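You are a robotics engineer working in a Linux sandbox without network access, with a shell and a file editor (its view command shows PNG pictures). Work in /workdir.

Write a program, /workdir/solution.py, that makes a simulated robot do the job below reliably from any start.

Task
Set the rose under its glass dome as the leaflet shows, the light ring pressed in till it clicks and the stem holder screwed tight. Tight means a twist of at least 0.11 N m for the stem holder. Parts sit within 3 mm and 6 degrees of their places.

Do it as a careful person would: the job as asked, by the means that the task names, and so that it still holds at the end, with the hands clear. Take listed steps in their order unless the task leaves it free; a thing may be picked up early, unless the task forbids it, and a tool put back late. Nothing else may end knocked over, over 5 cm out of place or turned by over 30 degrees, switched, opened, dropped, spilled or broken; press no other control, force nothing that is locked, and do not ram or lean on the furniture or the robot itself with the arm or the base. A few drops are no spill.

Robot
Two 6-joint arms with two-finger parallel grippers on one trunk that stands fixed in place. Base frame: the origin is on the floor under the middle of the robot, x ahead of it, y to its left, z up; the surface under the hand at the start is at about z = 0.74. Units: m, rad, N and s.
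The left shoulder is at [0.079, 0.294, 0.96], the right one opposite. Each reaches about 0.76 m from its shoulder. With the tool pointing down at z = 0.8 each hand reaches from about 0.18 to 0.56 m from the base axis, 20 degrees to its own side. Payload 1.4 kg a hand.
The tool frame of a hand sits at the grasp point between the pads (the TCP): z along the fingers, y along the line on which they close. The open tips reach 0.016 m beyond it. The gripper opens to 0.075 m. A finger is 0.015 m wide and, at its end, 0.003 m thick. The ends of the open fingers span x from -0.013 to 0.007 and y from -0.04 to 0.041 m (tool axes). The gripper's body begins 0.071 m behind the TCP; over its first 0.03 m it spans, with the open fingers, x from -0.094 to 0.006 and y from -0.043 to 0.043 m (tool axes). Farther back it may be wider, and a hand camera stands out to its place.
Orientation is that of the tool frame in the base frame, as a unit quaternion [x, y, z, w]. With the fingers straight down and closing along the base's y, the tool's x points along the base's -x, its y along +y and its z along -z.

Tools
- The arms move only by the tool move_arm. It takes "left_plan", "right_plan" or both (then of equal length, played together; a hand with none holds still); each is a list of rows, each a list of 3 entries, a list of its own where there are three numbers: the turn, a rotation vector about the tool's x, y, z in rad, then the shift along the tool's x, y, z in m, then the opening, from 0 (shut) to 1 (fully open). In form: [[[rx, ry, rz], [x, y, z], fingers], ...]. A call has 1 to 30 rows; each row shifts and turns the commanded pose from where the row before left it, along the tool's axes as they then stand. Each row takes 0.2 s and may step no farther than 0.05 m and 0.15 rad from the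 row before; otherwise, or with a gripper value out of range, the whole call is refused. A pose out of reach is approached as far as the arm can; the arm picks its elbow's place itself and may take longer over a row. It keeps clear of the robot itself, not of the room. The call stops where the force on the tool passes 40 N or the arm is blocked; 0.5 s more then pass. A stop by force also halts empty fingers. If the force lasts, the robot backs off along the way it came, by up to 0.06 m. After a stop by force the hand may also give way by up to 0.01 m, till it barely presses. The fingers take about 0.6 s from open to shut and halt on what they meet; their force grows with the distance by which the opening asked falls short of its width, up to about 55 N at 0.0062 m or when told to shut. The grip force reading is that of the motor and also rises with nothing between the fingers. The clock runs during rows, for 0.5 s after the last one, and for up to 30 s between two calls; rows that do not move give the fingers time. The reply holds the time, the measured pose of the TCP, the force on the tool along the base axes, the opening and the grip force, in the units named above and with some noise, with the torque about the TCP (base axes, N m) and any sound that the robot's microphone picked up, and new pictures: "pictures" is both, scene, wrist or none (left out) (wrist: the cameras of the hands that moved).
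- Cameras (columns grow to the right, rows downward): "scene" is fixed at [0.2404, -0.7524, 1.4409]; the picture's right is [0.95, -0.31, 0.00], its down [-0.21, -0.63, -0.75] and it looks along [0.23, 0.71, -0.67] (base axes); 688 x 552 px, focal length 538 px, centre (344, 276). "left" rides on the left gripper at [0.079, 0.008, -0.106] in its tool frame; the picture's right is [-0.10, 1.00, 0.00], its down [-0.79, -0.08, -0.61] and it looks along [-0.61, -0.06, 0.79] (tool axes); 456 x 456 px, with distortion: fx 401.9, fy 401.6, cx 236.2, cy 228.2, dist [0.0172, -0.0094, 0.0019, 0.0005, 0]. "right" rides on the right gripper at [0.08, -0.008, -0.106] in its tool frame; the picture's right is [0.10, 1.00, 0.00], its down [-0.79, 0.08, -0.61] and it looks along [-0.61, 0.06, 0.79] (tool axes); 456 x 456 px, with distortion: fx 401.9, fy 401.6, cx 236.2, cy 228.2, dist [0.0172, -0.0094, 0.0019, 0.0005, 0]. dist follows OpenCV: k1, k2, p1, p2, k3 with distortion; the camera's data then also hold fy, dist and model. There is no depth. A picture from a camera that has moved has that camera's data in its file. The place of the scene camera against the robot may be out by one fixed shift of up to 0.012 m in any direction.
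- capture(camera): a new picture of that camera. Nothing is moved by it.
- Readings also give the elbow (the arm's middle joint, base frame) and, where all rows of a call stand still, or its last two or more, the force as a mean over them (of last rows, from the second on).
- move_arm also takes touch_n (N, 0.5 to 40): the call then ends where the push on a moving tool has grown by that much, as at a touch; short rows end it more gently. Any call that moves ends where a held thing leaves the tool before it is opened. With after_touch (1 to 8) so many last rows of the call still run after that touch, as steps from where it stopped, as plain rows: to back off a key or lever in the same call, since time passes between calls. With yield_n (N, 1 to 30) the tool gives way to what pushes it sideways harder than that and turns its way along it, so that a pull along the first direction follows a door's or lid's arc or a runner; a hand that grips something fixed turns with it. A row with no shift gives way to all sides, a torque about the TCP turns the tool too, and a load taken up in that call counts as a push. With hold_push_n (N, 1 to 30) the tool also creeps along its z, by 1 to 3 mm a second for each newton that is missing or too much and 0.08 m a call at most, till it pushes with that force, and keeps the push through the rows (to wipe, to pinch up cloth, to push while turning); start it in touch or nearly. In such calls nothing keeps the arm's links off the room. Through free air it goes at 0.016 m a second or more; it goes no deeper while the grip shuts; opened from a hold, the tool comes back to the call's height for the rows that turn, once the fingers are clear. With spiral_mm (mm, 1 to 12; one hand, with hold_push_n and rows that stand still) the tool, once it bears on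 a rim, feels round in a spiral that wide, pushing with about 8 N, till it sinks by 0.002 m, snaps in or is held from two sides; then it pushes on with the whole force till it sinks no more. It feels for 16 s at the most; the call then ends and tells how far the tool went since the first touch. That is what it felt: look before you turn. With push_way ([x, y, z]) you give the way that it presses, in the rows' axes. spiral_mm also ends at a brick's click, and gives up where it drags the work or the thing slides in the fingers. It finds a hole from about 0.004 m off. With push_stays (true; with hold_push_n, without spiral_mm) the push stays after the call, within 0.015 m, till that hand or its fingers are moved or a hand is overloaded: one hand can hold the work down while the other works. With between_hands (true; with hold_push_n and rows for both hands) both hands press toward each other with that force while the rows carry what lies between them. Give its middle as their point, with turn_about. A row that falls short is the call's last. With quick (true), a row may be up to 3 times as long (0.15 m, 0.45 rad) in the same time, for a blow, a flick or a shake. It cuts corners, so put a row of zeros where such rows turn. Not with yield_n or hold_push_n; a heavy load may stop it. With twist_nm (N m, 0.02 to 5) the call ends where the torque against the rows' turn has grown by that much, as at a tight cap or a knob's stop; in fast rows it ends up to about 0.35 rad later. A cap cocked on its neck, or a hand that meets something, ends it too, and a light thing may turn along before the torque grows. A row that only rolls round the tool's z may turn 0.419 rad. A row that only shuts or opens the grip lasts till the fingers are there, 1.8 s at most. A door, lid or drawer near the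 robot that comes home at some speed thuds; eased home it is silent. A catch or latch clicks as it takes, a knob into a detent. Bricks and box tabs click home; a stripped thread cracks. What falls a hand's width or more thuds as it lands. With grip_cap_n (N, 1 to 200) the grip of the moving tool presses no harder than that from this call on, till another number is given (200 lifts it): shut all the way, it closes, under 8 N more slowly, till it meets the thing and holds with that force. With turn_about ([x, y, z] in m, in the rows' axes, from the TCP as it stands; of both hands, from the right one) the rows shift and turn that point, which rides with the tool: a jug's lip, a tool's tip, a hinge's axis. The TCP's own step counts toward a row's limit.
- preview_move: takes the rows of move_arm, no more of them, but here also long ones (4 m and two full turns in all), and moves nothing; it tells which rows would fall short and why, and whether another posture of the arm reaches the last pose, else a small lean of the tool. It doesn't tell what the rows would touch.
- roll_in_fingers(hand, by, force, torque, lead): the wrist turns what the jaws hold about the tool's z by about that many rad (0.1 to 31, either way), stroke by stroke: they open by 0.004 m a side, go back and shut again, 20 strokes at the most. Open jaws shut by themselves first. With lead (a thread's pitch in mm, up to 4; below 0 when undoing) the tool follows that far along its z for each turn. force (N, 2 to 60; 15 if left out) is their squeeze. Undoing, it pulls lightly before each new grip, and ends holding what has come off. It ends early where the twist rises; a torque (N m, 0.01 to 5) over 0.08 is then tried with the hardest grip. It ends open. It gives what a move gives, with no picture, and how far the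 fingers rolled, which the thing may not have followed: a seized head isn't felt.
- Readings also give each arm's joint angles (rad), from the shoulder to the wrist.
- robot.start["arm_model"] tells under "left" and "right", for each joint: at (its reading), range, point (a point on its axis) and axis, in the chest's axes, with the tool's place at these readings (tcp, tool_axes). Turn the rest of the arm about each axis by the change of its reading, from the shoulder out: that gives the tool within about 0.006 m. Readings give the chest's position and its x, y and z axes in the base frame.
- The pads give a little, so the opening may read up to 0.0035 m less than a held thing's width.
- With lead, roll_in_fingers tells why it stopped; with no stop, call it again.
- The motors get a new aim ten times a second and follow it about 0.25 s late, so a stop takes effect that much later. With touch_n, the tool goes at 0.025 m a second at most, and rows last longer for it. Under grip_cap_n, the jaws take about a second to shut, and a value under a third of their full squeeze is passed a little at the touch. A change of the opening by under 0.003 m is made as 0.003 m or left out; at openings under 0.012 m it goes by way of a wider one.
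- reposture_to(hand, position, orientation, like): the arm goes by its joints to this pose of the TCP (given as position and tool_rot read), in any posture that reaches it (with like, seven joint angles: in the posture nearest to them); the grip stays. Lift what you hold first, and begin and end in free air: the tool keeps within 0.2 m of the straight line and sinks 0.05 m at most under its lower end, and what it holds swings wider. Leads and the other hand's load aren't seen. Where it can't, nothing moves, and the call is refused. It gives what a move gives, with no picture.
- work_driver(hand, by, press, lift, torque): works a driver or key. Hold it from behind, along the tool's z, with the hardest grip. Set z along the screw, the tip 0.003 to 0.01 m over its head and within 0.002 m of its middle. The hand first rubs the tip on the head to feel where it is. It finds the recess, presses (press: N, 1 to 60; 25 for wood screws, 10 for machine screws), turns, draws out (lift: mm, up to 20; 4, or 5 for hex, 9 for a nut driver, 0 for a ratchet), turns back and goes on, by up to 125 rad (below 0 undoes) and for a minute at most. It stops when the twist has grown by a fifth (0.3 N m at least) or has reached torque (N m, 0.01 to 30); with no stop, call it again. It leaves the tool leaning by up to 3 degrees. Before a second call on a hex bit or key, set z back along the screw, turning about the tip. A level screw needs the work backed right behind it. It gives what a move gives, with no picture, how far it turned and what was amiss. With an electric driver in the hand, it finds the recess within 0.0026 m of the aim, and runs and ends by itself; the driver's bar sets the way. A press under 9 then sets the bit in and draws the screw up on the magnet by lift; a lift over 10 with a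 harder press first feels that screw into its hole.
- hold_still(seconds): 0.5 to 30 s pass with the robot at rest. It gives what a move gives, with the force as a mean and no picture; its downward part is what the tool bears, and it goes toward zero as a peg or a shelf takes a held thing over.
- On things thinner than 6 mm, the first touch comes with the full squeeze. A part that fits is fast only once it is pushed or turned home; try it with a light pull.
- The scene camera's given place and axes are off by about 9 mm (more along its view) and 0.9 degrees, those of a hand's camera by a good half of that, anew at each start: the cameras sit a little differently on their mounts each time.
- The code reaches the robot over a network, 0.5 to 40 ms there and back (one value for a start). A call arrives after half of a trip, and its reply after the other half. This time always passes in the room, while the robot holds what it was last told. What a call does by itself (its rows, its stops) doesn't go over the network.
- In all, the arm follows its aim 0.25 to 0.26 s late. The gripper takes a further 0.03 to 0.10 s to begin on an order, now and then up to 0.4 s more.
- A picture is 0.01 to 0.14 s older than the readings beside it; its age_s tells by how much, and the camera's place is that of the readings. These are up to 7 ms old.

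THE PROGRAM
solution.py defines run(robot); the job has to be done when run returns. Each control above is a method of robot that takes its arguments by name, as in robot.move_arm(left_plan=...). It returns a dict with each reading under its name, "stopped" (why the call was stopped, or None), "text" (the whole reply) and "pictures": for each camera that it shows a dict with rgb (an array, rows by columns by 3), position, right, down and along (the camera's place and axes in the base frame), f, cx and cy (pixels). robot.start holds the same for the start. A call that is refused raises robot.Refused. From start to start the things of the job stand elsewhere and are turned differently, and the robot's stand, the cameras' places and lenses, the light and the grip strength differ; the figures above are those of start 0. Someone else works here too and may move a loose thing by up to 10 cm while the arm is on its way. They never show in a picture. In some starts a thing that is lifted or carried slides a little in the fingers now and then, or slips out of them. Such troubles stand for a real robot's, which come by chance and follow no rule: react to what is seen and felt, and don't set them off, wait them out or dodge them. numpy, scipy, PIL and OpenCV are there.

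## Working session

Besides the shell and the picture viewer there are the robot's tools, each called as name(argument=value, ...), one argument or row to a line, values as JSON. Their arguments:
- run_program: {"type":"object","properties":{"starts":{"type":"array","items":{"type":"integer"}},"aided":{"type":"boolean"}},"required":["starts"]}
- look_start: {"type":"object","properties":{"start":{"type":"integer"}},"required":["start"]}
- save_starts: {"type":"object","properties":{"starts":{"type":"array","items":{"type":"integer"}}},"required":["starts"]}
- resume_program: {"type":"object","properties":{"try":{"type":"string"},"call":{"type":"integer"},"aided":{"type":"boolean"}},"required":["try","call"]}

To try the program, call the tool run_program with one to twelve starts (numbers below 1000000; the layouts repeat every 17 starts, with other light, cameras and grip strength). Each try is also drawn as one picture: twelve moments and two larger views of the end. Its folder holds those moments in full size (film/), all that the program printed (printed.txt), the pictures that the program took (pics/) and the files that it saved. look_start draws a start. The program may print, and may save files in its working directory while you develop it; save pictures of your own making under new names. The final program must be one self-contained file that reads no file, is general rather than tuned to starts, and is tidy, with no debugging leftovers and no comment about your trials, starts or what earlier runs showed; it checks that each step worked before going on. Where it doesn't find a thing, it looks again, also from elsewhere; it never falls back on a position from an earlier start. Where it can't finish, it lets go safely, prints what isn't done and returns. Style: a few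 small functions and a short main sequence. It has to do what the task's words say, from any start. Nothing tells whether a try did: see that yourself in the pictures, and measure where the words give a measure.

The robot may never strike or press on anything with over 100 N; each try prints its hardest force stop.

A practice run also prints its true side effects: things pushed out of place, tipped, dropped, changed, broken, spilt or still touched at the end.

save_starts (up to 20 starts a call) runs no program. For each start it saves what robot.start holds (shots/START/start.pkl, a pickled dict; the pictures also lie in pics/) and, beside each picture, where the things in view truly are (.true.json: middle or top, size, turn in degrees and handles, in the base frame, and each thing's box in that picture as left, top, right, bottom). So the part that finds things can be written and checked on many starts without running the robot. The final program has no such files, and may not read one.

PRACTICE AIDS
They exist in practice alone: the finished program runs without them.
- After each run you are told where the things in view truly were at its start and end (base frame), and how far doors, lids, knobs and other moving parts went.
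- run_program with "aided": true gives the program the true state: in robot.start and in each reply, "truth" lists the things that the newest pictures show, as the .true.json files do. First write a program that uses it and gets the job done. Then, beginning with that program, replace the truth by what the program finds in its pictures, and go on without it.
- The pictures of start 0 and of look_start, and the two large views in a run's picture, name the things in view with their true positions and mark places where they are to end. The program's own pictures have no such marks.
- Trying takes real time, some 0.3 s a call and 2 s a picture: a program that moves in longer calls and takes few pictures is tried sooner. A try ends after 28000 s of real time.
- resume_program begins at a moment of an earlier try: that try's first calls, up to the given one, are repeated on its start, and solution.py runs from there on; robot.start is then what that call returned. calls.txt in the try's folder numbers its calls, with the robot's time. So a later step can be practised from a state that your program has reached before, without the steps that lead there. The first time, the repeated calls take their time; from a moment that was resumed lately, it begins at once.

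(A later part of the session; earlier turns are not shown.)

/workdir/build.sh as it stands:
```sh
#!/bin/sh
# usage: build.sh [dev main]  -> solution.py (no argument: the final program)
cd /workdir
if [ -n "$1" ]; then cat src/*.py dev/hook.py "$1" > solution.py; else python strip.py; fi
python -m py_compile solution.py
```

```bash
cd /workdir && cat src/i_*.py src/j_*.py src/k_*.py
```

```text
# ---------------------------------------------------------------- handling the parts

def measure(views, thing, guess, spread, extra=(), behind=(), reaches=(14, 10, 6, 4, 3, 3)):
    """Fit a thing near a guess; the spread is along and about the base's axes. Soft things give in a grip."""
    frame, shaped, give = at(*apply(guess, thing.corners.mean(0))), guess, 0
    if thing.name in SOFT and isinstance(thing.carrier, Hand):
        squeeze = thing.grip.pose @ np.diag([0, 1, 0, 0]) @ inv(thing.grip.pose)
        shaped = guess @ (np.eye(4) + min(thing.carrier.width / thing.grip.width - 1, 0) * squeeze)
        give = 0.05 * inv(frame) @ guess @ squeeze @ inv(guess) @ frame
    shape = [(material, apply(inv(frame) @ shaped, corners)) for material, corners in thing.shape + list(extra)]
    fit = Fit(views, shape, frame, spread, reaches, behind, give)
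    fit.pose, fit.drawn = fit.pose @ inv(frame) @ guess, fit.drawn @ inv(frame) @ shaped
    return fit


def check_hold(hand, seen=True):
    """Make sure that the fingers are as far apart as what they hold is wide."""
    thing = hand.load
    narrowest = max(thing.grip.width - (0.007 if thing.name in SOFT else 0.003), 0.001)
    if not (seen and narrowest < hand.width < thing.grip.width + 0.003):
        thing.last_seen, thing.carrier, hand.load = thing.pose, None, None
        raise Trouble(f"the {thing.name} is not in the fingers")


def review_hold(hand):
    """See how a thing lies in the fingers now."""
    check_hold(hand)
    thing, view = hand.load, hand.look()
    fit = measure([view], thing, thing.pose, (2, 2, 2, 2, 2, 8), reaches=(30, 20, 14, 10, 6, 4, 3, 3))
    note(thing.name + " in hand", view, fit, thing.pose)
    if fit.count > 25 and fit.share > 0.4:
        thing.offset = inv(hand.pose) @ fit.pose
    check_hold(hand, fit.count > 15 or not HANDLING[thing.name].gap)


def locate(bench, hand, thing, guess):
    """Make sure of where a thing lies, with the camera of the hand that is over it."""
    view = hand.look()
    stand = [] if thing.carrier else [(material, apply(inv(guess) @ thing.place.spot, corners)) for material, corners in thing.stand]
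    fit = measure([view], thing, guess, (5, 5, 2, 0.3, 0.3, 5), stand)
    note(thing.name, view, fit, guess)
    if fit.share < 0.5 or fit.count < 25 or norm((fit.pose - guess) @ np.r_[thing.corners.mean(0), 1]) > 0.012:
        bench.study(view)
        raise Trouble(f"the {thing.name} is not where it was seen")
    return fit.pose


def pick(bench, thing, hand, grip, source):
    """Come over a thing, make sure of where it is, and lift it."""
    handling = HANDLING[thing.name]
    rise = handling.lift if thing.carrier else 0.03
    bench.park(hand.other)
    hand.open(grip.opening)
    hover = at(z=0.035) @ source @ grip.pose
    bench.travel(hand, hand.solve(hover)[0])
    hand.settle(hover, 0.002)
    source = locate(bench, hand, thing, source)
    hand.slide(at(z=0.02) @ source @ grip.pose)
    hand.lower(source @ grip.pose)
    if handling.gap and not thing.carrier:
        hand.pinch(handling.gap)
    else:
        hand.shut(handling.force)
    offset = inv(hand.pose) @ source
    thing.offset = at(y=-(offset @ grip.pose)[1, 3]) @ offset
    thing.carrier, thing.grip, hand.load = hand, grip, thing
    thing.places = thing.places if thing.stand else []
    note_grip(hand)
    check_hold(hand)
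    hand.slide(at(z=rise) @ hand.pose, within=0.003)
    (review_hold if handling.gap else check_hold)(hand)


def let_go(hand, rise):
    thing = hand.load
    hand.open(thing.grip.opening)
    thing.last_seen, thing.carrier, hand.load = thing.pose, None, None
    hand.slide(at(z=rise) @ hand.pose, within=0.004)


def set_down(bench, thing, landing):
    """Put what a hand holds on the table."""
    hand = thing.carrier
    bench.park(hand.other)
    bench.travel(hand, hand.solve(at(z=0.025) @ landing @ inv(thing.offset))[0])
    review_hold(hand)
    hand.slide(at(z=0.012) @ landing @ inv(thing.offset))
    hand.lower(at(z=-0.001) @ landing @ inv(thing.offset), 12 if thing.name in HEAVY else 5)
    rest = min(thing.rests, key=lambda rest: abs(lean(rest[0]) - lean(landing)))
    spot = at(*apply(thing.pose, inv(rest[0])[:3, 3])) @ rz(heading(thing.pose[:3, 2] if rest[0][2, 2] < 0.5 else thing.pose[:3, 0]))
    let_go(hand, 0.035)
    thing.places = thing.places or [Place(spot, rest, 45)]
    bench.study(hand.look())


def put_aside(bench, thing):
    """Put what a hand holds down wherever that is easy."""
    spots, _, merit = stopovers(bench, thing)
    marks = ease(thing.carrier, thing, spots, thing.grip, bench.obstacles(thing)) * merit[:, None]
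    if not marks.any():
        raise Trouble(f"no room to put down the {thing.name}")
    k, turned = np.unravel_index(marks.argmax(), marks.shape)
    set_down(bench, thing, spots[k] @ HANDLING[thing.name].turns[turned])


def draw_nearer(bench, thing):
    """Set the shut fingertips, held flat, on a thing that no grip reaches, and slide it towards the arm."""
    hand = min(bench.hands, key=lambda hand: norm(shoulder(hand.side) - thing.pose[:3, 3]))
    body, obstacles = thing.solids()[0], bench.obstacles(thing)
    inward = heading(shoulder(hand.side) - body.mean(0))
    tools = at(*body[:, :2].mean(0), body[:, 2].max()) @ pointing(inward + np.pi, 1.06) @ rz([-1.5, 1.5]) @ at(-0.002, 0, -0.013)
    q, room = hand.solve(tools)
    ease_of_reach = np.minimum(room, 10 * gaps(hand, q, 0, obstacles)[1])
    if ease_of_reach.max() < 0.02:
        raise Trouble(f"the {thing.name} is out of reach")
    ways = np.array([(np.cos(a), np.sin(a), 0) for a in inward + radians([0, -15, 15, -30, 30, -45, 45])])
    swept = thing.corners[::5] @ thing.pose[:3, :3].T + thing.pose[:3, 3] + ways[:, None, None] * [[[0.025]], [[0.05]], [[0.075]]]
    way = ways[np.minimum(obstacles.distance(swept).min((1, 2)), 0.012).argmax()]
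    touch = tools[ease_of_reach.argmax()]
    bench.park(hand.other)
    hand.open(0)
    bench.travel(hand, hand.solve(at(z=0.03) @ touch)[0])
    hand.settle(at(z=0.03) @ touch, 0.002)
    touch = at(*(locate(bench, hand, thing, thing.pose) - thing.pose)[:3, 3]) @ touch
    hand.lower(at(z=-0.008) @ touch, 2.5)
    start = hand.pose
    for k in range(15):
        hand.advance(at(*0.005 * k * way) @ start, at(*0.005 * (k + 1) * way) @ start)
    hand.slide(at(z=0.035) @ hand.pose, within=0.004)
    thing.last_seen, thing.places = at(*0.07 * way) @ thing.pose, []


def make_reachable(bench, thing):
    """Move the part that keeps the hands from a thing, or else the thing itself."""
    loose = [other for other in bench.known(thing) if other.name in ORDER[:-1] and not other.carrier and access(bench, other) > 0.02]
    blocker = max(loose, key=lambda other: access(bench, thing, other), default=None)
    if not blocker or access(bench, thing, blocker) < 0.03:
        return draw_nearer(bench, thing)
    spots, merit = free_spots(bench, blocker, 5)
    for other, distance in ((thing, 0.25), (bench.plinth, 0.22)):
        merit *= np.minimum(norm(spots[:, :3, 3] - other.pose[:3, 3], axis=1) / distance, 1) ** 3
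    best = np.argsort(norm(spots[:, :3, 3] - blocker.pose[:3, 3], axis=1) - merit)[:15]
    set_down(bench, blocker, bring(bench, blocker, spots[best] @ pose(blocker.place.spot[:3, :3], (0, 0, 0)) @ blocker.place.rest[0]))


def bring(bench, thing, goals):
    """Get a thing into a hand that can take it to one of some poses; gives that pose."""
    for _ in range(10):
        bench.find(thing)
        if thing.carrier not in bench.hands and access(bench, thing) < 0.02:
            log("unreachable", thing.name)
            make_reachable(bench, thing)
            continue
        hand, grip, source, landing, final = plan(bench, thing, goals)
        log("plan", thing.name, hand.name, HANDLING[thing.name].grips.index(grip), np.degrees(np.pi - lean(grip.pose)).round(), landing[:2, 3], final)
        if not hand.load:
            pick(bench, thing, hand, grip, source)
        elif final:
            return landing
        else:
            set_down(bench, thing, landing)
    raise Trouble(f"the {thing.name} could not be brought near")
# ---------------------------------------------------------------- building on the plinth

def sight_plinth(bench, view):
    """Fit the plinth in a view, with the ring and the holder once they are in and as long as they are plain to see."""
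    plinth, things = bench.plinth, bench.things
    marks = [things[name] for name in ("ring", "holder") if sits(bench, things[name])][:1 if things["sprig"].carrier is plinth else 2]
    built = [(material, apply(mark.offset, corners)) for mark in marks for material, corners in mark.shape]
    hiding = [solid for thing in bench.known(*marks, things["dome"]) if thing.carrier for solid in thing.solids()
              if thing.name != "moss" or len(marks) < 2]
    fit = measure([view], plinth, plinth.pose, (4, 4, 2, 0.3, 0.3, 3), built, hiding)
    note("plinth", view, fit, plinth.pose)
    return fit.pose if fit.count * fit.share > 22 else None


def sight_round(bench, part, hand, wanted):
    """So many views of a part on or over the plinth, each set right by the plinth that it shows.

    The first is the hand's own; the other hand's camera looks from where it is, then goes round for more.
    """
    plinth, views, eyes = bench.plinth, [], []
    for k, looker in enumerate([hand] + [hand.other] * 4):
        if k > 1 or k == 1 and is_parked(looker):
            target = (apply(part.pose, (0, 0, 0.01)) + apply(plinth.pose, (0, 0, 0.03))) / 2
            with suppress(Trouble):
                bench.travel(looker, bench.viewpoint(looker, target, 0.27 if part.name == "dome" else 0.22, eyes, 0.55))
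        view = looker.look()
        seen = sight_plinth(bench, view)
        if seen is not None and looker is hand:
            plinth.place.spot = seen
        if seen is not None and (looker is not hand or part.name != "rose"):  # its own camera can't see the stem
            view.pose = plinth.pose @ inv(seen) @ view.pose
            views.append(view)
        if looker is not hand or views:
            eyes.append(view.pose[:3, 3])
        if len(views) == wanted:
            return views
    bench.study(view)
    raise Trouble("the plinth is not where it was seen")


def refit(part, views):
    """Measure how a part lies in the fingers or on the plinth; tells whether the views show it."""
    tilt = 2 if isinstance(part.carrier, Hand) or part.name == "rose" else 0.05
    fit = max((measure(views, part, at(*depth * views[0].pose[:3, 2]) @ part.pose, (3, 3, 3, tilt, tilt, 8))
               for depth in (0, -0.005, 0.005)), key=lambda fit: fit.count)
    for view in views: note(part.name + " part", view, fit, part.pose)
    shown = fit.count >= 25 and fit.count * fit.share >= 12
    if shown:
        part.offset = inv(part.carrier.pose) @ fit.pose
    return shown


def sight_part(bench, part, hand, wanted=2):
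    """Measure a part against the plinth; gives the views."""
    views = sight_round(bench, part, hand, wanted)
    if not refit(part, views):
        if part.carrier is bench.plinth:
            part.last_seen, part.carrier, part.places = part.pose, None, []
        raise Trouble(f"the {part.name} is not where it should be")
    return views


def tool_over(bench, part, goal, height):
    """The tool's pose at which the part that it holds is so high over a goal on the plinth."""
    return at(z=height) @ bench.plinth.pose @ goal @ inv(part.offset)


def line_up(bench, part, goal, height):
    """Work off the arm's sideways play, which the readings miss, if the hand's camera sees the plinth."""
    hand = part.carrier
    hand.lower(tool_over(bench, part, goal, height))
    for _ in range(8):
        view = hand.look()
        seen, across = sight_plinth(bench, view), view.pose[:3, 0] * (1, 1, 0)
        if seen is None:
            return
        shift = across * (across @ apply(seen - bench.plinth.pose, (0, 0, 0.05)))
        bench.plinth.place.spot = at(*shift) @ bench.plinth.place.spot
        miss = (tool_over(bench, part, goal, height) - hand.pose)[:3, 3]
        log("line", miss * 1e3)
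        if norm(miss[:2]) < 0.0007:
            return
        hand.shift(0.7 * miss)


def start_by_sight(bench, part, goal):
    """Start a part into its seat whose light grip gives no feel; tells whether it is seen to be in."""
    hand, handling = part.carrier, HANDLING[part.name]
    hand.lower(tool_over(bench, part, goal, handling.entry - 0.002), handling.push, 0.002)
    for side in (1, 1, -1, -1, -1, -1, 1, 1) if handling.gap else ():
        hand.shift(0.0015 * side * hand.pose[:3, 1] - (0, 0, 0.0004))
    hand.lower(tool_over(bench, part, goal, handling.entry - 0.008), handling.push, 1)
    review_hold(hand)
    sight_part(bench, part, hand)
    miss = (part.pose - bench.plinth.pose @ goal)[:3, 3]
    log("started", mm(inv(bench.plinth.pose @ goal) @ part.pose), true_rel(part.name))
    started = miss[2] < handling.entry - 0.0035 and norm(miss[:2]) < 0.0045
    if started:
        hand.slide(at(*miss) @ tool_over(bench, part, goal, 0), within=0.002)
    return started


def push_home(bench, part, goal):
    """Lower a part into its seat; tells whether it got there."""
    hand, handling = part.carrier, HANDLING[part.name]
    left = hand.lower(tool_over(bench, part, goal, 0), handling.push, handling.entry)
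    if 0.003 < left < handling.entry - 0.005:
        left = hand.lower(tool_over(bench, part, goal, 0), handling.push, 1)
    log("down", mm(inv(bench.plinth.pose @ goal) @ part.pose), hand.force, true_rel(part.name))
    return left < max(handling.proud + 0.0035, handling.entry / 3)


PROBES = np.array([(0, 0), (1.5, 0), (-0.8, 1.3), (-0.8, -1.3), (0.9, 1.6), (-1.8, 0), (0.9, -1.6)]) / 1000


def seat(bench, part, goal):
    """Line up what a hand holds and lower it to a pose on the plinth; where it catches, try a little aside."""
    hand, handling, light = part.carrier, HANDLING[part.name], part.name in ("sprig", "rose")
    bench.park(hand.other)
    bench.travel(hand, hand.solve(tool_over(bench, part, goal, handling.lift))[0])
    review_hold(hand)
    hand.slide(tool_over(bench, part, goal, handling.lift), within=0.002)
    for height in handling.stages:
        hand.lower(tool_over(bench, part, goal, height))
        hand.play([])
        sight_part(bench, part, hand)
        log("miss", mm(inv(bench.plinth.pose @ goal) @ part.pose), true_rel(part.name))
        hand.settle(tool_over(bench, part, goal, height), 0.002)
    for x, y in PROBES * (0.4 if light else 1):
        aside = at(x, y) @ goal
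        line_up(bench, part, aside, handling.entry + 0.004)
        if (not light or start_by_sight(bench, part, aside)) and push_home(bench, part, aside):
            return
        hand.slide(at(z=handling.entry + 0.008 - (part.pose - bench.plinth.pose @ goal)[2, 3]) @ hand.pose, within=0.002)
        hand.settle(tool_over(bench, part, goal, handling.entry + 0.008), 0.002)
    raise Trouble(f"the {part.name} did not go in")


def leave(bench, part, offset):
    """Count what a hand holds as part of the plinth."""
    part.carrier.load = None
    part.carrier, part.offset = bench.plinth, offset


def sits(bench, part, proud=0.0, askew=4):
    """Whether a part is in its seat, or at most so far above it."""
    if part.carrier is not bench.plinth:
        return False
    miss = min(inv(HANDLING[part.name].seat @ HANDLING[part.name].turns) @ part.offset, key=lambda T: -T[0, 0])
    return (norm(miss[:2, 3]) < 0.0025 and miss[2, 3] < proud + 0.002 and lean(miss) < radians(6)
            and abs(heading(miss[:3, 0])) < radians(askew if len(HANDLING[part.name].turns) < 3 else 8))


def clicked(hand):
    return any(word in str(hand.heard) for word in ("snap", "click"))


def press_ring(bench, hand):
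    """Push the ring home with the two fingertips."""
    ring, tool = bench.things["ring"], pose(hand.pose[:3, :3], (0, 0, 0))
    tips = apply(tool, FINGERTIP)
    weights = np.exp(-(tips[:, 2] - tips[:, 2].min()) / 0.001)
    touch = at(*apply(bench.plinth.pose, (0, 0, 0.038)) - (*weights @ tips[:, :2] / weights.sum(), tips[:, 2].min())) @ tool
    hand.open(0.046)
    hand.settle(at(z=0.02) @ touch, 0.002)
    hand.lower(at(z=0.003) @ touch)
    while not clicked(hand) and hand.force[2] < 34 and hand.pose[2, 3] > touch[2, 3] - 0.012:
        hand.shift(np.r_[0.2 * (touch - hand.pose)[:2, 3], -0.001])
        trace(hand, touch, 0.001)
    log("press", hand.heard, hand.force, (hand.pose - touch)[:3, 3] * 1e3)
    hand.slide(at(z=0.03) @ touch, within=0.004)
    if not clicked(hand):
        raise Trouble("the ring did not click")
    ring.offset = HANDLING["ring"].seat


def stroke(bench, hand):
    """The longest clockwise run of turns through which a hand can take the holder on its stud."""
    holder, handling = bench.things["holder"], HANDLING["holder"]
    axis = at(*(bench.plinth.pose @ handling.seat)[:3, 3])
    free = np.tile(ease(hand, holder, axis, FLANGE_GRIP, bench.obstacles(holder)) > 0.1, 2)
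    run = max(np.split(np.arange(len(free)), np.flatnonzero(np.diff(free)) + 1), key=lambda run: free[run].sum())
    if free[run].sum() < 5:
        raise Trouble("no room to turn the holder")
    return radians(15 * run[::-1])


def twist(hand, centre, angles, idle):
    """Turn what the fingers hold clockwise about an upright axis; tells whether it has come tight.

    `idle` gathers the torques that are read while it runs freely.
    """
    def step(angle):
        nonlocal tool
        last, tool = tool, at(*centre) @ rz(angle) @ at(*-centre) @ tool
        hand.advance(last, at(*0.5 * (last - hand.pose)[:2, 3]) @ tool)
        return hand.reply[hand.name + "_wrist_torque"][2]

    tool = hand.pose
    for angle in np.diff(angles):
        idle.append(step(angle))
        if idle[-1] > np.median(idle) + 0.13:
            more = [step(-0.04) for _ in range(3)]
            log("rise", idle[-1], more, np.median(idle))
            if np.mean(more) > np.median(idle) + 0.16:
                return True
    return False


def screw_holder(bench, hand):
    """Screw the holder down by its flange, stroke by stroke, until the twist rises."""
    holder, angles, idle = bench.things["holder"], stroke(bench, hand), [0.03] * 5
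    for _ in range(int(40 / np.ptp(angles)) + 2):
        now = heading((hand.pose @ inv(FLANGE_GRIP.pose))[:3, 0])
        now += 2 * np.pi * np.round((angles.mean() - now) / (2 * np.pi))
        hand.open(FLANGE_GRIP.opening)
        hand.follow(hand.solve(at(*holder.pose[:3, 3] + (0, 0, 0.012)) @ rz(np.linspace(now, angles[0], 10)) @ FLANGE_GRIP.pose)[0])
        sight_part(bench, holder, hand, 1)
        hand.lower(at(*holder.pose[:3, 3]) @ rz(angles[0]) @ FLANGE_GRIP.pose)
        hand.shut(40)
        if not sits(bench, holder, 0.001):
            hand.lower(at(z=-0.006) @ hand.pose, 3, 1)
        tight = twist(hand, holder.pose[:3, 3], angles, idle)
        log("stroke", np.round(np.array(idle[-len(angles) + 1:]) * 100).astype(int), mm(holder.offset)[:3], true_rel("holder"))
        if tight:
            hand.open(FLANGE_GRIP.opening)
            hand.slide(at(z=0.035) @ hand.pose, within=0.004)
            bench.study(hand.look())
            sight_part(bench, holder, hand, 1)
            return
    raise Trouble("the holder does not come tight")


def place(bench, part):
    """Fetch a part and put it into its seat; the holder is given its first turns."""
    goal = inv(bench.plinth.pose) @ bring(bench, part, bench.plinth.pose[None] @ HANDLING[part.name].seat)
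    hand = part.fitter = part.carrier
    hand.heard.clear()
    if part.name == "holder":
        angles = stroke(bench, hand)
        seat(bench, part, inv(bench.plinth.pose) @ at(*(bench.plinth.pose @ goal)[:3, 3]) @ rz(angles[0]))
        leave(bench, part, at(*apply(inv(bench.plinth.pose), part.pose[:3, 3])))
        bench.park(hand.other)
        twist(hand, part.pose[:3, 3], angles, [0.03] * 5)
    else:
        seat(bench, part, goal)
        leave(bench, part, goal)
        hand.open(part.grip.opening)
        hand.slide(at(z=0.03) @ hand.pose, within=0.004)


def install(bench, part):
    """Put a part in its seat, make it fast and check it; what covers the seat is taken off first."""
    for later in (bench.things[name] for name in ORDER[:ORDER.index(part.name):-1]):
        if later.carrier is bench.plinth:
            later.done = False
            bring(bench, later, later.pose[None])
            put_aside(bench, later)
    if not sits(bench, part, HANDLING[part.name].proud):
        place(bench, part)
    if part.name == "ring":
        press_ring(bench, part.fitter)
    elif part.name == "holder":
        screw_holder(bench, part.fitter)
    else:
        views, sprig = sight_part(bench, part, part.fitter), bench.things["sprig"]
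        if part.name == "rose" and refit(sprig, views):
            sprig.done = sits(bench, sprig, askew=5.5)
            log("sprig again", mm(sprig.offset), sprig.done, true_rel("sprig"))
    part.done = sits(bench, part)
    log("SAT", part.name, mm(inv(HANDLING[part.name].seat) @ part.offset), part.done, true_rel(part.name))
    if not part.done:
        raise Trouble(f"the {part.name} does not sit right")


def move_plinth(bench, plinth):
    """Stand the plinth where the hands can reach all its seats."""
    for name in ["plinth"] + ORDER:
        bench.find(bench.things[name])
    sites = choose_site(bench)
    if np.abs(inv(plinth.pose) @ sites - np.eye(4)).max((1, 2)).min() > 0.01 or plinth.carrier:
        set_down(bench, plinth, bring(bench, plinth, sites))


def back_off(bench):
    """After a step that went wrong: see what the hands still hold, and lift them clear."""
    for hand in bench.hands:
        with suppress(Trouble):
            if hand.load:
                check_hold(hand)
        with suppress(Trouble):
            if not hand.load:
                hand.open(max(hand.width + 0.012, 0.04))
            if hand.load or least_gap(hand, hand.q, bench.obstacles()) < 0.02:
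                hand.slide(at(z=0.03) @ hand.pose, within=0.005)


def persist(bench, step, thing):
    """Try a step until it has worked; if it keeps failing, with a fresh grip."""
    for attempt in range(8):
        try:
            for hand in bench.hands:
                if hand.load and (hand.load is not thing or attempt % 3 == 2):
                    put_aside(bench, hand.load)
            return step(bench, thing)
        except Trouble as trouble:
            print(f"Trying again: {trouble}")
            log("AGAIN", trouble)
            back_off(bench)
    raise Trouble(f"the {thing.name} could not be put in its place")


def clear_away(bench):
    """End with empty hands, clear of the work."""
    for hand in bench.hands:
        with suppress(Trouble):
            if hand.load:
                put_aside(bench, hand.load)
        with suppress(Trouble):
            bench.park(hand)



def run(robot):
    bench = Bench(robot)
    parts = [bench.things[name] for name in ORDER]
    try:
        persist(bench, lambda bench, plinth: bench.survey(), bench.plinth)
        persist(bench, move_plinth, bench.plinth)
        for _ in range(2 * len(parts)):
            if not all(part.done for part in parts):
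                persist(bench, install, next(part for part in parts if not part.done))
    except (Trouble, robot.Refused) as trouble:
        print(f"Giving up: {trouble}")
    finally:
        clear_away(bench)
    undone = [part.name for part in parts if not part.done]
    print("Not done: " + ", ".join(undone) if undone else "The rose stands under its dome.")
```

```bash
cd /workdir && cat dev/full.py dev/hook.py dev/show.py dev/off.py sub.py strip.py
```

```text
_run, _persist = run, persist
def persist(bench, step, thing):
    SPY[0].bench = bench
    _persist(bench, step, thing)
    if step.__name__ == "<lambda>": report(bench)
    freeze(bench, "survey" if step.__name__ == "<lambda>" else thing.name)
_find = Bench.find
def find(self, thing):
    try: _find(self, thing)
    except Trouble as e:
        SPY[0].futile = SPY[0].__dict__.get("futile", 0) + 1; log("FUTILE", e, true_rel(thing.name) if thing.name in ORDER else "")
        raise RuntimeError("futile search")
Bench.find = find
def run(robot):
    robot = SPY[0] = Spy(robot); robot.Refused = robot.r.Refused
    try: _run(robot)
    except Exception: log("Error", traceback.format_exc()[-500:].replace("\n", "|"))
    robot.capture(camera="scene"); log("END", *[f"{n}={true_rel(n)}" for n in ORDER])


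# ================================================================ DEV ONLY
import pickle, time, os, sys, traceback
np.set_printoptions(precision=2, suppress=True, linewidth=200)
_log = open("log.txt", "a")
_print = print
def print(*a, **k):
    if "file" in k: _print(*a, **k)
    elif not str(a[0]).startswith("Trying"): log("TROUBLE" if "rose stands" not in a[0] else "DONE", *a)
TRUE = dict(plinth='marble plinth', dome='glass dome', ring='light ring', moss='moss cushion', sprig='leaf sprig', rose='rose head', holder='stem holder', plate='name plate')
class Spy:
    """Counts calls, remembers truth."""
    def __init__(s, robot, n=0):
        s.r, s.n, s.start, s.truth = robot, n, robot.start, {}
        s.take(robot.start)
    def take(s, o):
        for t in o.get("truth") or []: s.truth[t["name"]] = t
        s.clock = o.get("clock", getattr(s, "clock", 0))
    def __getattr__(s, k):
        f = getattr(s.r, k)
        def g(**a):
            s.n += 1
            o = f(**a); s.take(o); s.last = o
            if k != "capture":
                extra = {x: o[x] for x in o if "sound" in x or "heard" in x}
                if o.get("stopped") or extra or "short" in o["text"]: log("!!", k, o.get("stopped"), extra, [l[:160] for l in o["text"].split("\n") if "short" in l])
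            return o
        return g
SPY = [None]
def log(*a):
    print(f"[{SPY[0].n} {SPY[0].clock:.0f}s]", *a, file=_log, flush=True)
def mm(T):
    v = step_of(T); return np.r_[v[:3] * 1e3, np.degrees(v[3:])].round(1)
def keep(view, tag, **more):
    o = view.hand.other
    pickle.dump(dict(name=view.hand.name, q=view.q, width=view.width, trim=view.hand.trim.copy(), pose=view.pose, other=(o.q, o.width), other_trim=o.trim.copy(),
                     picture=SPY[0].last["pictures"][view.hand.name], truth=dict(SPY[0].truth), **more), open(f"{tag}.pkl", "wb"))
_look = Hand.look
def look(self):
    v = _look(self); v.n = SPY[0].n; keep(v, f"v{v.n:04d}"); return v
Hand.look = look
def freeze(bench, tag):
    """Pickle the bench as plain state (classes by name)."""
    class P(pickle.Pickler):
        def persistent_id(s, o):
            if isinstance(o, Spy): return "robot"
            if isinstance(o, type) and globals().get(o.__name__) is o: return o.__name__
    with open(f"{tag}.bench", "wb") as f: P(f).dump((bench, SPY[0].n, SPY[0].truth))
    log("frozen", tag)
def thaw(path, robot):
    class U(pickle.Unpickler):
        def persistent_load(s, k): return robot if k == "robot" else globals()[k]
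    with open(path, "rb") as f: bench, n, truth = U(f).load()
    if robot is not None: robot.n, robot.truth = n, truth
    for name, new in make_things().items():
        old = bench.things[name]
        for p in old.places: p.rest = new.rests[[r is p.rest for r in old.rests].index(True)]
        old.__dict__.update({k: v for k, v in new.__dict__.items() if k not in old.__dict__ or k in ("shape", "rests", "stand", "corners", "radius")})
    for h in bench.hands: h.__dict__.setdefault('heard', [])
    return bench
def report(bench):
    T = SPY[0].truth; line = ""
    for n, th in bench.things.items():
        if not th.known: line += f" {n}:NONE"; continue
        t = T.get(TRUE.get(n, n)); c = apply(th.pose, (0, 0, {"rose": .0425, "holder": .017}.get(n, 0)))
        line += f" {n[:6]}:" + ("%d,%d" % tuple(((c[:2] - t["centre"][:2]) * 1e3).round()) if t else "?")
        if th.places: line += "(%d/%d)" % (th.place.belief, sorted([0] + [p.belief for p in th.places])[-2])
    log(line)
def note(what, view, fit, guess):
    d = np.r_[(fit.pose[:3, 3] - guess[:3, 3]) * 1e3, mm(fit.pose @ inv(guess))[3:]].round(1)
    log(f"  v{view.n} {view.hand.name[0]} {what}: {d} n={fit.count} s={fit.share:.2f} w={fit.whole:.2f}")
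    pickle.dump((fit.drawn, view.pose), open(f"f{view.n:04d}_{what.split()[0]}.pkl", "wb"))
def note_grip(hand):
    log("  grip", hand.load.name, "w %.1f" % (hand.width * 1e3), "F", hand.reply[hand.name + "_gripper_force"], "off", mm(hand.load.offset @ hand.load.grip.pose))
_trace = open("trace.txt", "a")
def trace(hand, T, step):
    print(SPY[0].n, "%.1f" % (step * 1e3), ((hand.pose[:3, 3] - T[:3, 3]) * 1e3).round(1), mm(hand.pose @ inv(T))[3:], np.array(hand.reply.get(hand.name + "_mean force", hand.force)).round(1), file=_trace, flush=True)
def true_rel(name):
    """Truth of a part in the plinth's frame."""
    T = SPY[0].truth
    if TRUE[name] not in T: return None
    p, t = T["marble plinth"], T[TRUE[name]]
    c = apply(inv(at(*p["centre"][:2], TABLE) @ rz(radians(p["yaw"]))), np.array(t["centre"])) * 1e3
    return "T:%.0f,%.0f y%d t%s z%d-%d" % (c[0], c[1], (t["yaw"] - p["yaw"]) % 360, t.get("tilt"), *np.round((np.array(t.get("foot_top_z", [0, 0])) - TABLE) * 1e3))
def begin(robot, runs, tag):
    """The frozen bench that belongs to the moment at which a try was resumed."""
    robot = SPY[0] = Spy(robot); s = os.getcwd().split("start")[-1]
    bench = thaw(f"/workdir/runs/{runs}_start{s}/{tag}.bench", robot)
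    for p in bench.things["plate"].places:
        if p.spot[:2, 1] @ backwards(bench.top) < 0: p.spot = p.spot @ rz(np.pi)
    return bench

def steps(bench, names):
    try:
        for name in names:
            persist(bench, move_plinth if name == "plinth" else install, bench.things[name]); freeze(bench, name)
    except Trouble as e: log("TROUBLE", e)
    except Exception: log(traceback.format_exc())
"""show.py run n[:what] ... -> tmp/a.png with the fitted outlines"""
exec(open('/workdir/dev/off.py').read())
run=sys.argv[1]; ims=[]; things=make_things(); args=sys.argv[2:]; half,k,cols=120,1.4,4
if args[0].startswith('@'): half,k,cols=eval(args.pop(0)[1:])
for a in args:
    n,*what=a.split(':'); v=kept(f'/workdir/runs/{run}/v{int(n):04d}.pkl'); draw=[]; c=(228,228)
    for w in what:
        bare=w.endswith('-'); w=w.rstrip('-')
        T,v.pose=pickle.load(open(f'/workdir/runs/{run}/f{int(n):04d}_{w}.pkl','rb'))
        if not bare: draw+=overlay(v,T,things[w].shape)
        c=np.round(v.project(apply(T,things[w].corners.mean(0)))).astype(int)
    ims.append(crop(v,c,half if what else 228,k if what else k*half/228,draw))
save('/workdir/tmp/a.png',sheet(ims,cols))
"""Offline helpers: exec the sources, rebuild kept views."""
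import sys,glob,pickle,time; sys.path.insert(0,'/workdir')
exec(''.join(open(f).read() for f in sorted(glob.glob('/workdir/src/*.py'))))
from tools import load,truth,save,sheet,zoom
np.set_printoptions(precision=2,suppress=True,linewidth=180)
class FakeRobot:
    def __init__(s,start=0): s.start=load(start%17)
def pair(r):
    H={n:Hand(r,n) for n in('left','right')}; H['left'].other,H['right'].other=H['right'],H['left']; return H
def kept(path,hands=None,trim=True):
    o=pickle.load(open(path,'rb'))
    hands=hands or pair(FakeRobot()); h=hands[o['name']]
    h.other.q,h.other.width=o.get('other',(np.array([.6*h.other.side,-.3,.4,-.1,0,0]),.075))
    if trim and 'other_trim' in o: h.other.trim=o['other_trim'].copy()
    h.q,h.width=o['q'],o['width']
    if trim: h.trim=o['trim'].copy()
    v=View(h,o['picture']); v.raw=o['picture']['rgb']; v.truth=o['truth']; v.o=o
    return v
def mm(T):
    v=step_of(T); return np.r_[v[:3]*1e3,np.degrees(v[3:])]
def crop(v,centre,half,k,draw=(),flip=True):
    """Zoomed crop round a world point; draw: list of (pixels, colour)."""
    c=np.round(v.project(np.array(centre,float))).astype(int) if len(centre)==3 else np.array(centre)
    M=np.array([[k,0,-(c[0]-half)*k],[0,k,-(c[1]-half)*k]],float)
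    im=cv2.warpAffine(v.raw,M,(int(2*half*k),int(2*half*k)),flags=cv2.INTER_CUBIC)
    for uv,col in draw:
        for p in np.atleast_2d(uv)@M[:,:2].T+M[:,2]:
            if np.abs(p).max()<5000: cv2.circle(im,(int(round(p[0])),int(round(p[1]))),1,col,-1 if k>3 else 0)
    return np.ascontiguousarray(im[::-1,::-1]) if flip else im
def overlay(v,T,shape,reach=3):
    pts,n,tg,ok,_=match_shape(v,T,shape,reach); uv=v.project(apply(T,pts))
    return [(uv[ok],(0,255,255)),(uv[~ok],(255,0,255))]
def survey(s,run='007'):
    d=f'/workdir/runs/{run}_start{s}'; T,start=pickle.load(open(d+'/truth.pkl','rb')); trims,place=pickle.load(open(d+'/trim.pkl','rb'))
    r=FakeRobot(); r.start=start; hands=pair(r)
    for n in hands: hands[n].trim=trims[n]
    fs=[f for p in ('sl','cl','sr','cr') for f in sorted(glob.glob(d+f'/{p}[0-9].pkl'))]
    return [kept(f,hands,False) for f in fs],T,np.r_[np.array(place[:2])-T['marble plinth']['centre'][:2],0]
def best_views(vs,P,n=3):
    """Views that show the points clear of the fingers, nearest first."""
    out=[]
    for v in vs:
        uv=v.project(P)
        if v.sees(uv).all(): out.append((norm(v.pose[:3,3]-P.mean(0)),v))
    return [v for d,v in sorted(out,key=lambda x:x[0])[:n]]
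_h=open('/workdir/dev/hook.py').read()
exec(_h[_h.index('TRUE ='):_h.index('SPY = [None]')]); exec(_h[_h.index('def thaw'):_h.index('def report')])
def views_of(run,bench=None,last=9999):
    """All kept views of a run; with a bench, under its trims."""
    fs=[f for f in sorted(glob.glob(f'/workdir/runs/{run}/v0*.pkl')+glob.glob(f'/workdir/runs/{run}/v[1-9]*.pkl')) if int(f[-8:-4])<=last]; out=[]
    for f in fs:
        H=pair(FakeRobot())
        if bench:
            for h in bench.hands: H[h.name].trim=h.trim
        v=kept(f,H,not bench); v.n=int(f[-8:-4]); out.append(v)
    return out
def sub(path, old, new):
    path='/workdir/'+path; s=open(path).read(); assert s.count(old)==1,(path,old,s.count(old)); open(path,'w').write(s.replace(old,new))
def between(path, a, b, new):
    path='/workdir/'+path; s=open(path).read(); i=s.index(a); j=s.index(b,i) if b else len(s); open(path,'w').write(s[:i]+new+s[j:])
"""Build the final program: the sources without the logging lines."""
import glob, re
s = "".join(open(f).read() for f in sorted(glob.glob("/workdir/src/*.py")))
s = re.sub(r"^ *(for view in views: )?(log|note|note_grip|trace)\(.*\n", "", s, flags=re.M)
s = s.replace("        self.drawn = strained(x)\n", "")
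s = s.replace("fit.pose, fit.drawn = fit.pose @ inv(frame) @ guess, fit.drawn @ inv(frame) @ shaped", "fit.pose = fit.pose @ inv(frame) @ guess")
s = re.sub(r"\n+(# -{20,}|def |class )", r"\n\n\n\1", s)
assert not re.search(r"\b(drawn|true_rel|SPY)\b", s)
open("/workdir/solution.py", "w").write(s)
```

```bash
cd /workdir && ./build.sh dev/full.py && echo ok
```

```text
ok
```

run_program(
  starts=[1,4,5,6],
  aided=true,
)

```text
start 1: the program ran to its end; ended at 1892 s after 1437 calls; force stops 0; side effects: none; picture: runs/048_start1/film.png
truly, at the start (base frame, m): marble plinth middle [0.369, -0.117, 0.767], turned 165.0 degrees; moss cushion middle [0.549, -0.124, 0.752], turned -170.0 degrees; leaf sprig middle [0.574, -0.048, 0.747], turned -25.0 degrees; rose head middle [0.622, -0.276, 0.761], turned 80.0 degrees; glass dome middle [0.509, -0.284, 0.822], turned -85.0 degrees; name plate middle [0.514, -0.418, 0.765], turned -91.0 degrees; light ring middle [0.351, 0.072, 0.746], turned 137.0 degrees; stem holder middle [0.447, 0.038, 0.751], turned -113.0 degrees; rose block middle [0.4, -0.245, 0.755], turned -90.0 degrees; plate block middle [0.514, -0.418, 0.75], turned -91.0 degrees; onion head middle [0.505, -0.55, 0.77], turned -90.0 degrees; copper boiler middle [0.39, -0.595, 0.786], turned -90.0 degrees
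truly, at the end (base frame, m): marble plinth middle [0.393, -0.069, 0.767], turned -119.0 degrees; moss cushion middle [0.394, -0.069, 0.776], turned -150.0 degrees; leaf sprig middle [0.394, -0.068, 0.806], turned -117.0 degrees; rose head middle [0.393, -0.066, 0.844], turned 26.0 degrees; glass dome middle [0.394, -0.068, 0.843], turned -53.0 degrees; name plate middle [0.345, -0.041, 0.782], turned -119.0 degrees; light ring middle [0.393, -0.069, 0.771], turned 119.0 degrees; stem holder middle [0.393, -0.069, 0.805], turned -39.0 degrees; rose block middle [0.4, -0.245, 0.755], turned -90.0 degrees; copper boiler middle [0.39, -0.595, 0.786], turned -90.0 degrees; plate block middle [0.515, -0.417, 0.75], turned -91.0 degrees; onion head middle [0.505, -0.55, 0.77], turned -90.0 degrees

start 4: the program ran to its end; ended at 1473 s after 1147 calls; force stops 0; side effects: none; picture: runs/048_start4/film.png
truly, at the start (base frame, m): marble plinth middle [0.497, 0.023, 0.767], turned -89.0 degrees; moss cushion middle [0.267, 0.04, 0.752], turned -88.0 degrees; leaf sprig middle [0.369, 0.083, 0.747], turned -55.0 degrees; rose head middle [0.341, 0.198, 0.761], turned 80.0 degrees; glass dome middle [0.53, -0.14, 0.822], turned 85.0 degrees; name plate middle [0.351, -0.202, 0.765], turned -67.0 degrees; light ring middle [0.635, 0.196, 0.746], turned -49.0 degrees; stem holder middle [0.456, 0.182, 0.751], turned -148.0 degrees; rose block middle [0.35, -0.095, 0.755], turned -90.0 degrees; plate block middle [0.351, -0.202, 0.75], turned -67.0 degrees; onion head middle [0.455, -0.4, 0.77], turned -90.0 degrees; copper boiler middle [0.34, -0.445, 0.786], turned -90.0 degrees; leaflet middle [0.733, -0.117, 0.873], turned -89.0 degrees
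truly, at the end (base frame, m): marble plinth middle [0.455, -0.016, 0.767], turned -58.0 degrees; moss cushion middle [0.455, -0.016, 0.776], turned -137.0 degrees; leaf sprig middle [0.455, -0.016, 0.806], turned -57.0 degrees; rose head middle [0.456, -0.017, 0.845], turned 65.0 degrees; glass dome middle [0.568, -0.22, 0.822], turned 85.0 degrees; name plate middle [0.351, -0.202, 0.765], turned -67.0 degrees; light ring middle [0.455, -0.016, 0.771], turned -58.0 degrees; stem holder middle [0.455, -0.016, 0.805], turned -17.0 degrees; copper boiler middle [0.34, -0.445, 0.786], turned -90.0 degrees; stove sleeve middle [0.32, -0.565, 0.762], turned -90.0 degrees; plate block middle [0.351, -0.202, 0.75], turned -67.0 degrees; onion head middle [0.455, -0.4, 0.77], turned -90.0 degrees; petal column middle [0.45, -0.5, 0.768], turned -90.0 degrees; rose block middle [0.35, -0.095, 0.755], turned -90.0 degrees

start 5: the program ran to its end; ended at 1638 s after 1241 calls; force stops 0; side effects: none; picture: runs/048_start5/film.png
truly, at the start (base frame, m): marble plinth middle [0.471, -0.032, 0.767], turned -175.0 degrees; moss cushion middle [0.499, 0.167, 0.752], turned 12.0 degrees; leaf sprig middle [0.362, 0.098, 0.747], turned -111.0 degrees; rose head middle [0.258, -0.305, 0.761], turned 22.0 degrees; glass dome middle [0.475, -0.189, 0.822], turned -128.0 degrees; name plate middle [0.407, -0.352, 0.765], turned -79.0 degrees; light ring middle [0.607, 0.144, 0.746], turned -107.0 degrees; stem holder middle [0.356, -0.067, 0.751], turned 20.0 degrees; rose block middle [0.3, -0.195, 0.755], turned -90.0 degrees; plate block middle [0.407, -0.352, 0.75], turned -79.0 degrees; leaflet middle [0.692, -0.135, 0.873], turned -94.0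 degrees
truly, at the end (base frame, m): marble plinth middle [0.441, 0.014, 0.767], turned -89.0 degrees; moss cushion middle [0.441, 0.014, 0.776], turned -36.0 degrees; leaf sprig middle [0.44, 0.014, 0.806], turned -90.0 degrees; rose head middle [0.439, 0.013, 0.844], turned 127.0 degrees; glass dome middle [0.442, 0.015, 0.843], turned -107.0 degrees; light ring middle [0.441, 0.014, 0.771], turned -146.0 degrees; stem holder middle [0.441, 0.014, 0.805], turned -132.0 degrees; copper boiler middle [0.29, -0.545, 0.786], turned -90.0 degrees; rose block middle [0.3, -0.195, 0.755], turned -90.0 degrees; plate block middle [0.409, -0.352, 0.75], turned -79.0 degrees; onion head middle [0.405, -0.5, 0.77], turned -90.0 degrees; stove sleeve middle [0.27, -0.665, 0.762], turned -90.0 degrees; petal column middle [0.4, -0.6, 0.768], turned -90.0 degrees

start 6: the program ran to its end; ended at 569 s after 457 calls; force stops 1, the hardest at 40 N; side effects: none; picture: runs/048_start6/film.png
truly, at the start (base frame, m): marble plinth middle [0.39, 0.2, 0.767], turned -16.0 degrees; moss cushion middle [0.53, 0.358, 0.752], turned -129.0 degrees; leaf sprig middle [0.555, 0.268, 0.747], turned -159.0 degrees; rose head middle [0.603, 0.064, 0.761], turned 39.0 degrees; glass dome middle [0.585, -0.171, 0.822], turned 98.0 degrees; name plate middle [0.37, -0.165, 0.765], turned -69.0 degrees; light ring middle [0.604, 0.172, 0.746], turned 49.0 degrees; stem holder middle [0.414, 0.377, 0.751], turned -8.0 degrees; copper boiler middle [0.39, -0.395, 0.786], turned -90.0 degrees; stove sleeve middle [0.37, -0.515, 0.762], turned -90.0 degrees; petal column middle [0.5, -0.45, 0.768], turned -90.0 degrees; onion head middle [0.505, -0.35, 0.77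], turned -90.0 degrees; plate block middle [0.37, -0.165, 0.75], turned -69.0 degrees; slate base middle [0.495, -0.645, 0.754], turned -90.0 degrees
truly, at the end (base frame, m): marble plinth middle [0.378, 0.137, 0.767], turned -32.0 degrees; moss cushion middle [0.53, 0.358, 0.752], turned -129.0 degrees; leaf sprig middle [0.555, 0.268, 0.747], turned -159.0 degrees; rose head middle [0.603, 0.064, 0.761], turned 39.0 degrees; glass dome middle [0.585, -0.171, 0.822], turned 98.0 degrees; light ring middle [0.393, 0.134, 0.774], turned -94.0 degrees; stem holder middle [0.414, 0.377, 0.751], turned -8.0 degrees; copper boiler middle [0.39, -0.395, 0.786], turned -90.0 degrees; stove sleeve middle [0.37, -0.515, 0.762], turned -90.0 degrees; petal column middle [0.5, -0.45, 0.768], turned -90.0 degrees; onion head middle [0.505, -0.35, 0.77], turned -90.0 degrees
```

```bash
cd /workdir && ./s 048 260
```

```text
== 048_start1
910 1211s AGAIN right hand: the held thing left the tool
1268 1669s AGAIN the plate does not sit right
1374 1798s AGAIN the plate is not where it was seen
1433 1881s TROUBLE Giving up: the plate could not be put in its place
1436 1892s TROUBLE Not done: plate
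1437 1892s END ring=00 y238 t0 z24-37 moss=-01 y329 t0 z24-48 holder=00 y80 t0 z48-82 sprig=-10 y2 t0 z59-74 rose=-3-1 y145 t4 z60-149 dome=-10 y66 t0 z21-186 plate=-1-56 y0 t0 z29-56
== 048_start4
401 565s AGAIN right hand: the held thing left the tool
1077 1388s AGAIN the dome is not where it was seen
1143 1464s TROUBLE Giving up: the dome could not be put in its place
1146 1472s TROUBLE Not done: dome plate
1147 1472s END ring=00 y0 t0 z24-37 moss=00 y281 t0 z24-48 holder=00 y41 t0 z48-82 sprig=00 y1 t0 z59-74 rose=10 y123 t2 z61-148 dome=233-12 y143 t0 z0-165 plate=103-187 y351 t0 z12-39
== 048_start5
634 908s AGAIN out of the left arms reach
794 1072s AGAIN the rose is not where it was seen
1165 1480s AGAIN the plate does not sit right
1176 1503s AGAIN the plate is not where it was seen
1237 1626s TROUBLE Giving up: the plate could not be put in its place
1240 1638s TROUBLE Not done: plate
1241 1638s END ring=00 y303 t0 z24-37 moss=00 y53 t0 z24-48 holder=00 y317 t0 z48-82 sprig=-0-1 y359 t0 z59-74 rose=1-2 y216 t4 z60-148 dome=-11 y342 t0 z21-186 plate=17-100 y20 t90 z0-3
== 048_start6
231 364s AGAIN the ring did not click
292 415s AGAIN left hand: the force on the tool passed its limit at 40 N the readings are from after the stop
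324 443s AGAIN the ring did not click
451 551s TROUBLE Giving up: the ring could not be put in its place
456 569s TROUBLE Not done: ring moss holder sprig rose dome plate
457 569s END ring=145 y298 t0 z28-41 moss=12268 y263 t0 z0-24 holder=-97223 y24 t105 z-6-28 sprig=81205 y233 t0 z0-15 rose=22957 y71 t90 z0-43 dome=339-152 y130 t0 z0-165 plate=153-260 y323 t0 z12-39
```

```bash
cd /workdir; ./r 048_start1 1180 1400 150 | head -70
```

```text
1180  down 0.7 1.3 -0.2 0.1 -0.2 -0.1 -1.6 -1.5 0 T:-1-0 y66 t0 z21-187
1183  v1183 r plinth: 0 0 0 0 0 0 n=0 s=0.00 w=0.00
1184  v1184 l plinth: -0.8 1.4 -2.7 -0.1 0.1 0 n=199 s=0.60 w=0.80
1189  v1189 l plinth: -1.6 0.1 0.6 -0.4 0.2 -0.3 n=169 s=0.45 w=0.81
1189  v1184 l dome part: 0.1 0.6 -0.6 -0 0 -7.4 n=323 s=0.62 w=1.00
1189  v1189 l dome part: 0.1 0.6 -0.6 -0 0 -7.4 n=323 s=0.62 w=1.00
1189  SAT dome -0.6 -0.2 -0.6 0 0 142.6 True T:-1-0 y66 t0 z21-186
1189  frozen dome
1189  plan plate right 1 54.0 0.34 -0.05 True
1198  v1198 r plate: 2.2 -0.5 -2.3 0.1 0 0.1 n=200 s=0.86 w=0.69
1219  grip plate w 39.4 F 14.8 off 0.2 0 -0.5 0.2 -0.8 -0.1
1220  plan plate right 1 54.0 0.34 -0.05 True
1225  v1225 r plate in hand: 0 -0.1 -10.7 0 0.1 -1.5 n=74 s=0.57 w=0.94
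1236  v1236 r plinth: -0.2 3.2 0.9 0.5 0 -0 n=314 s=0.64 w=0.68
1240  v1240 l plinth: 1.1 -4.7 -1.7 -0.9 0 -0.3 n=169 s=0.47 w=0.78
1240  v1236 r plate part: 0.9 0.5 -0.3 2.6 -1.1 6.5 n=67 s=0.44 w=0.91
1240  v1240 l plate part: 0.9 0.5 -0.3 2.6 -1.1 6.5 n=67 s=0.44 w=0.91
1240  miss 0.2 2.3 22.4 -0.1 2.3 6.6 T:1-55 y1 t0 z60-88
1252  v1252 r plinth: -1 0.7 -0 -0 0.1 0.2 n=256 s=0.59 w=0.62
1252  line 0.58 0.02 -0.02
1264  down 0.7 -0.1 -0.7 -0 -0 -0 -0.7 0.2 0.9 T:-1-56 y355 t3 z37-66
1267  v1267 r plinth: -1.2 0.4 0.9 -0 0 0.2 n=254 s=0.71 w=0.50
1268  v1268 l plinth: 2.3 -4.8 -2.7 -0.8 -0 -0.6 n=167 s=0.48 w=0.77
1268  v1267 r plate part: 1.1 -0.2 -1.3 0 -0 4.3 n=86 s=0.50 w=0.99
1268  v1268 l plate part: 1.1 -0.2 -1.3 0 -0 4.3 n=86 s=0.50 w=0.99
1268  SAT plate -0.3 1.1 -1.3 -0 -0 4.3 False T:-1-56 y0 t0 z29-56
1268  AGAIN the plate does not sit right
1271  plan plate left 1 54.0 0.34 -0.04 True
1282  v1282 l plate: 2.2 -1 -4 0 0 -0.1 n=72 s=0.54 w=0.99
1299  grip plate w 39.0 F 16.4 off 0.2 0 -0.9 -0.4 0.1 0.2
1300  plan plate left 1 54.0 0.34 -0.04 True
1304  v1304 l plate in hand: -0 -0.4 -7 0.3 -0.2 3.1 n=46 s=0.41 w=0.84
1316  v1316 l plinth: 2.1 -2 -4.3 -0.4 0.3 -0.5 n=285 s=0.60 w=0.69
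1319  v1319 r plinth: -2.3 0.1 1 0 0.1 -0 n=166 s=0.45 w=0.78
1319  v1316 l plate part: 0.9 -0.8 -0.1 -1.2 0.8 -9 n=56 s=0.41 w=0.79
1319  v1319 r plate part: 0.9 -0.8 -0.1 -1.2 0.8 -9 n=56 s=0.41 w=0.79
1319  miss 0.4 -1.9 28.3 -0.5 -1 -8.6 T:-1-59 y353 t1 z66-93
1329  v1329 l plinth: -0.9 -2 0.2 -0.2 -0 -0 n=225 s=0.44 w=0.75
1329  line -0.28 -1.97 -2.23
1331  v1331 l plinth: -0.1 -0.3 0.5 -0.2 -0.1 -0.1 n=215 s=0.44 w=0.73
1331  line 0.88 -1.2 0.02
1333  v1333 l plinth: 0.1 0.2 0.6 -0.2 -0.1 -0.1 n=227 s=0.45 w=0.75
1333  line -0.56 1.09 -1.17
1335  v1335 l plinth: -0.1 -0.1 0.5 -0.2 -0.1 -0.1 n=229 s=0.45 w=0.75
1335  line -0.46 1.09 -1.07
1337  v1337 l plinth: 0.9 0.8 0.6 -0.2 -0.2 0 n=225 s=0.45 w=0.73
1337  line -0.63 1.3 0.03
1339  v1339 l plinth: -0.2 -1.1 0.6 -0.2 -0.1 -0 n=213 s=0.44 w=0.71
1339  line 0.72 -0.83 1.73
1341  v1341 l plinth: 0.6 0.1 1.1 -0.3 -0.1 -0 n=210 s=0.44 w=0.71
1341  line 0.93 -1.31 1.73
1343  v1343 l plinth: 1.3 -0.1 1.8 -0.3 -0.2 0.1 n=208 s=0.43 w=0.71
1343  line 0.26 -0.84 0.71
1357  down -1.4 -0 -0.3 -1.1 0.7 0.6 -1 1.1 0.4 T:-2-57 y2 t2 z37-64
1361  v1361 l plinth: -0.2 -0.3 0.8 -0.1 -0 -0.1 n=219 s=0.60 w=0.51
1362  v1362 r plinth: -1.8 0.4 0.2 0.1 0.1 0.5 n=156 s=0.43 w=0.76
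1362  v1361 l plate part: -1 0.8 -1 0 -0 4.8 n=87 s=0.50 w=0.99
1362  v1362 r plate part: -1 0.8 -1 0 -0 4.8 n=87 s=0.50 w=0.99
1362  SAT plate -0.2 -1.2 -1 0 -0 4.8 False T:-1-56 y0 t0 z29-56
1362  AGAIN the plate does not sit right
1366  plan plate left 1 54.0 0.34 -0.05 True
1374  v1374 l plate: 0.9 -1.5 -0.7 0 -0 -2.8 n=62 s=0.47 w=0.99
1374  AGAIN the plate is not where it was seen
1378  plan plate left 1 54.0 0.34 -0.05 True
1384  v1384 l plate: 2.6 -0.5 -0.9 0 -0 -2.3 n=59 s=0.44 w=0.99
1384  AGAIN the plate is not where it was seen
1388  plan plate left 1 54.0 0.34 -0.05 True
1393  v1393 l plate: 1.5 -0.4 -0.7 0.1 -0 -2.4 n=59 s=0.44 w=0.99
1393  AGAIN the plate is not where it was seen
1398  plan plate left 1 54.0 0.34 -0.05 True
```

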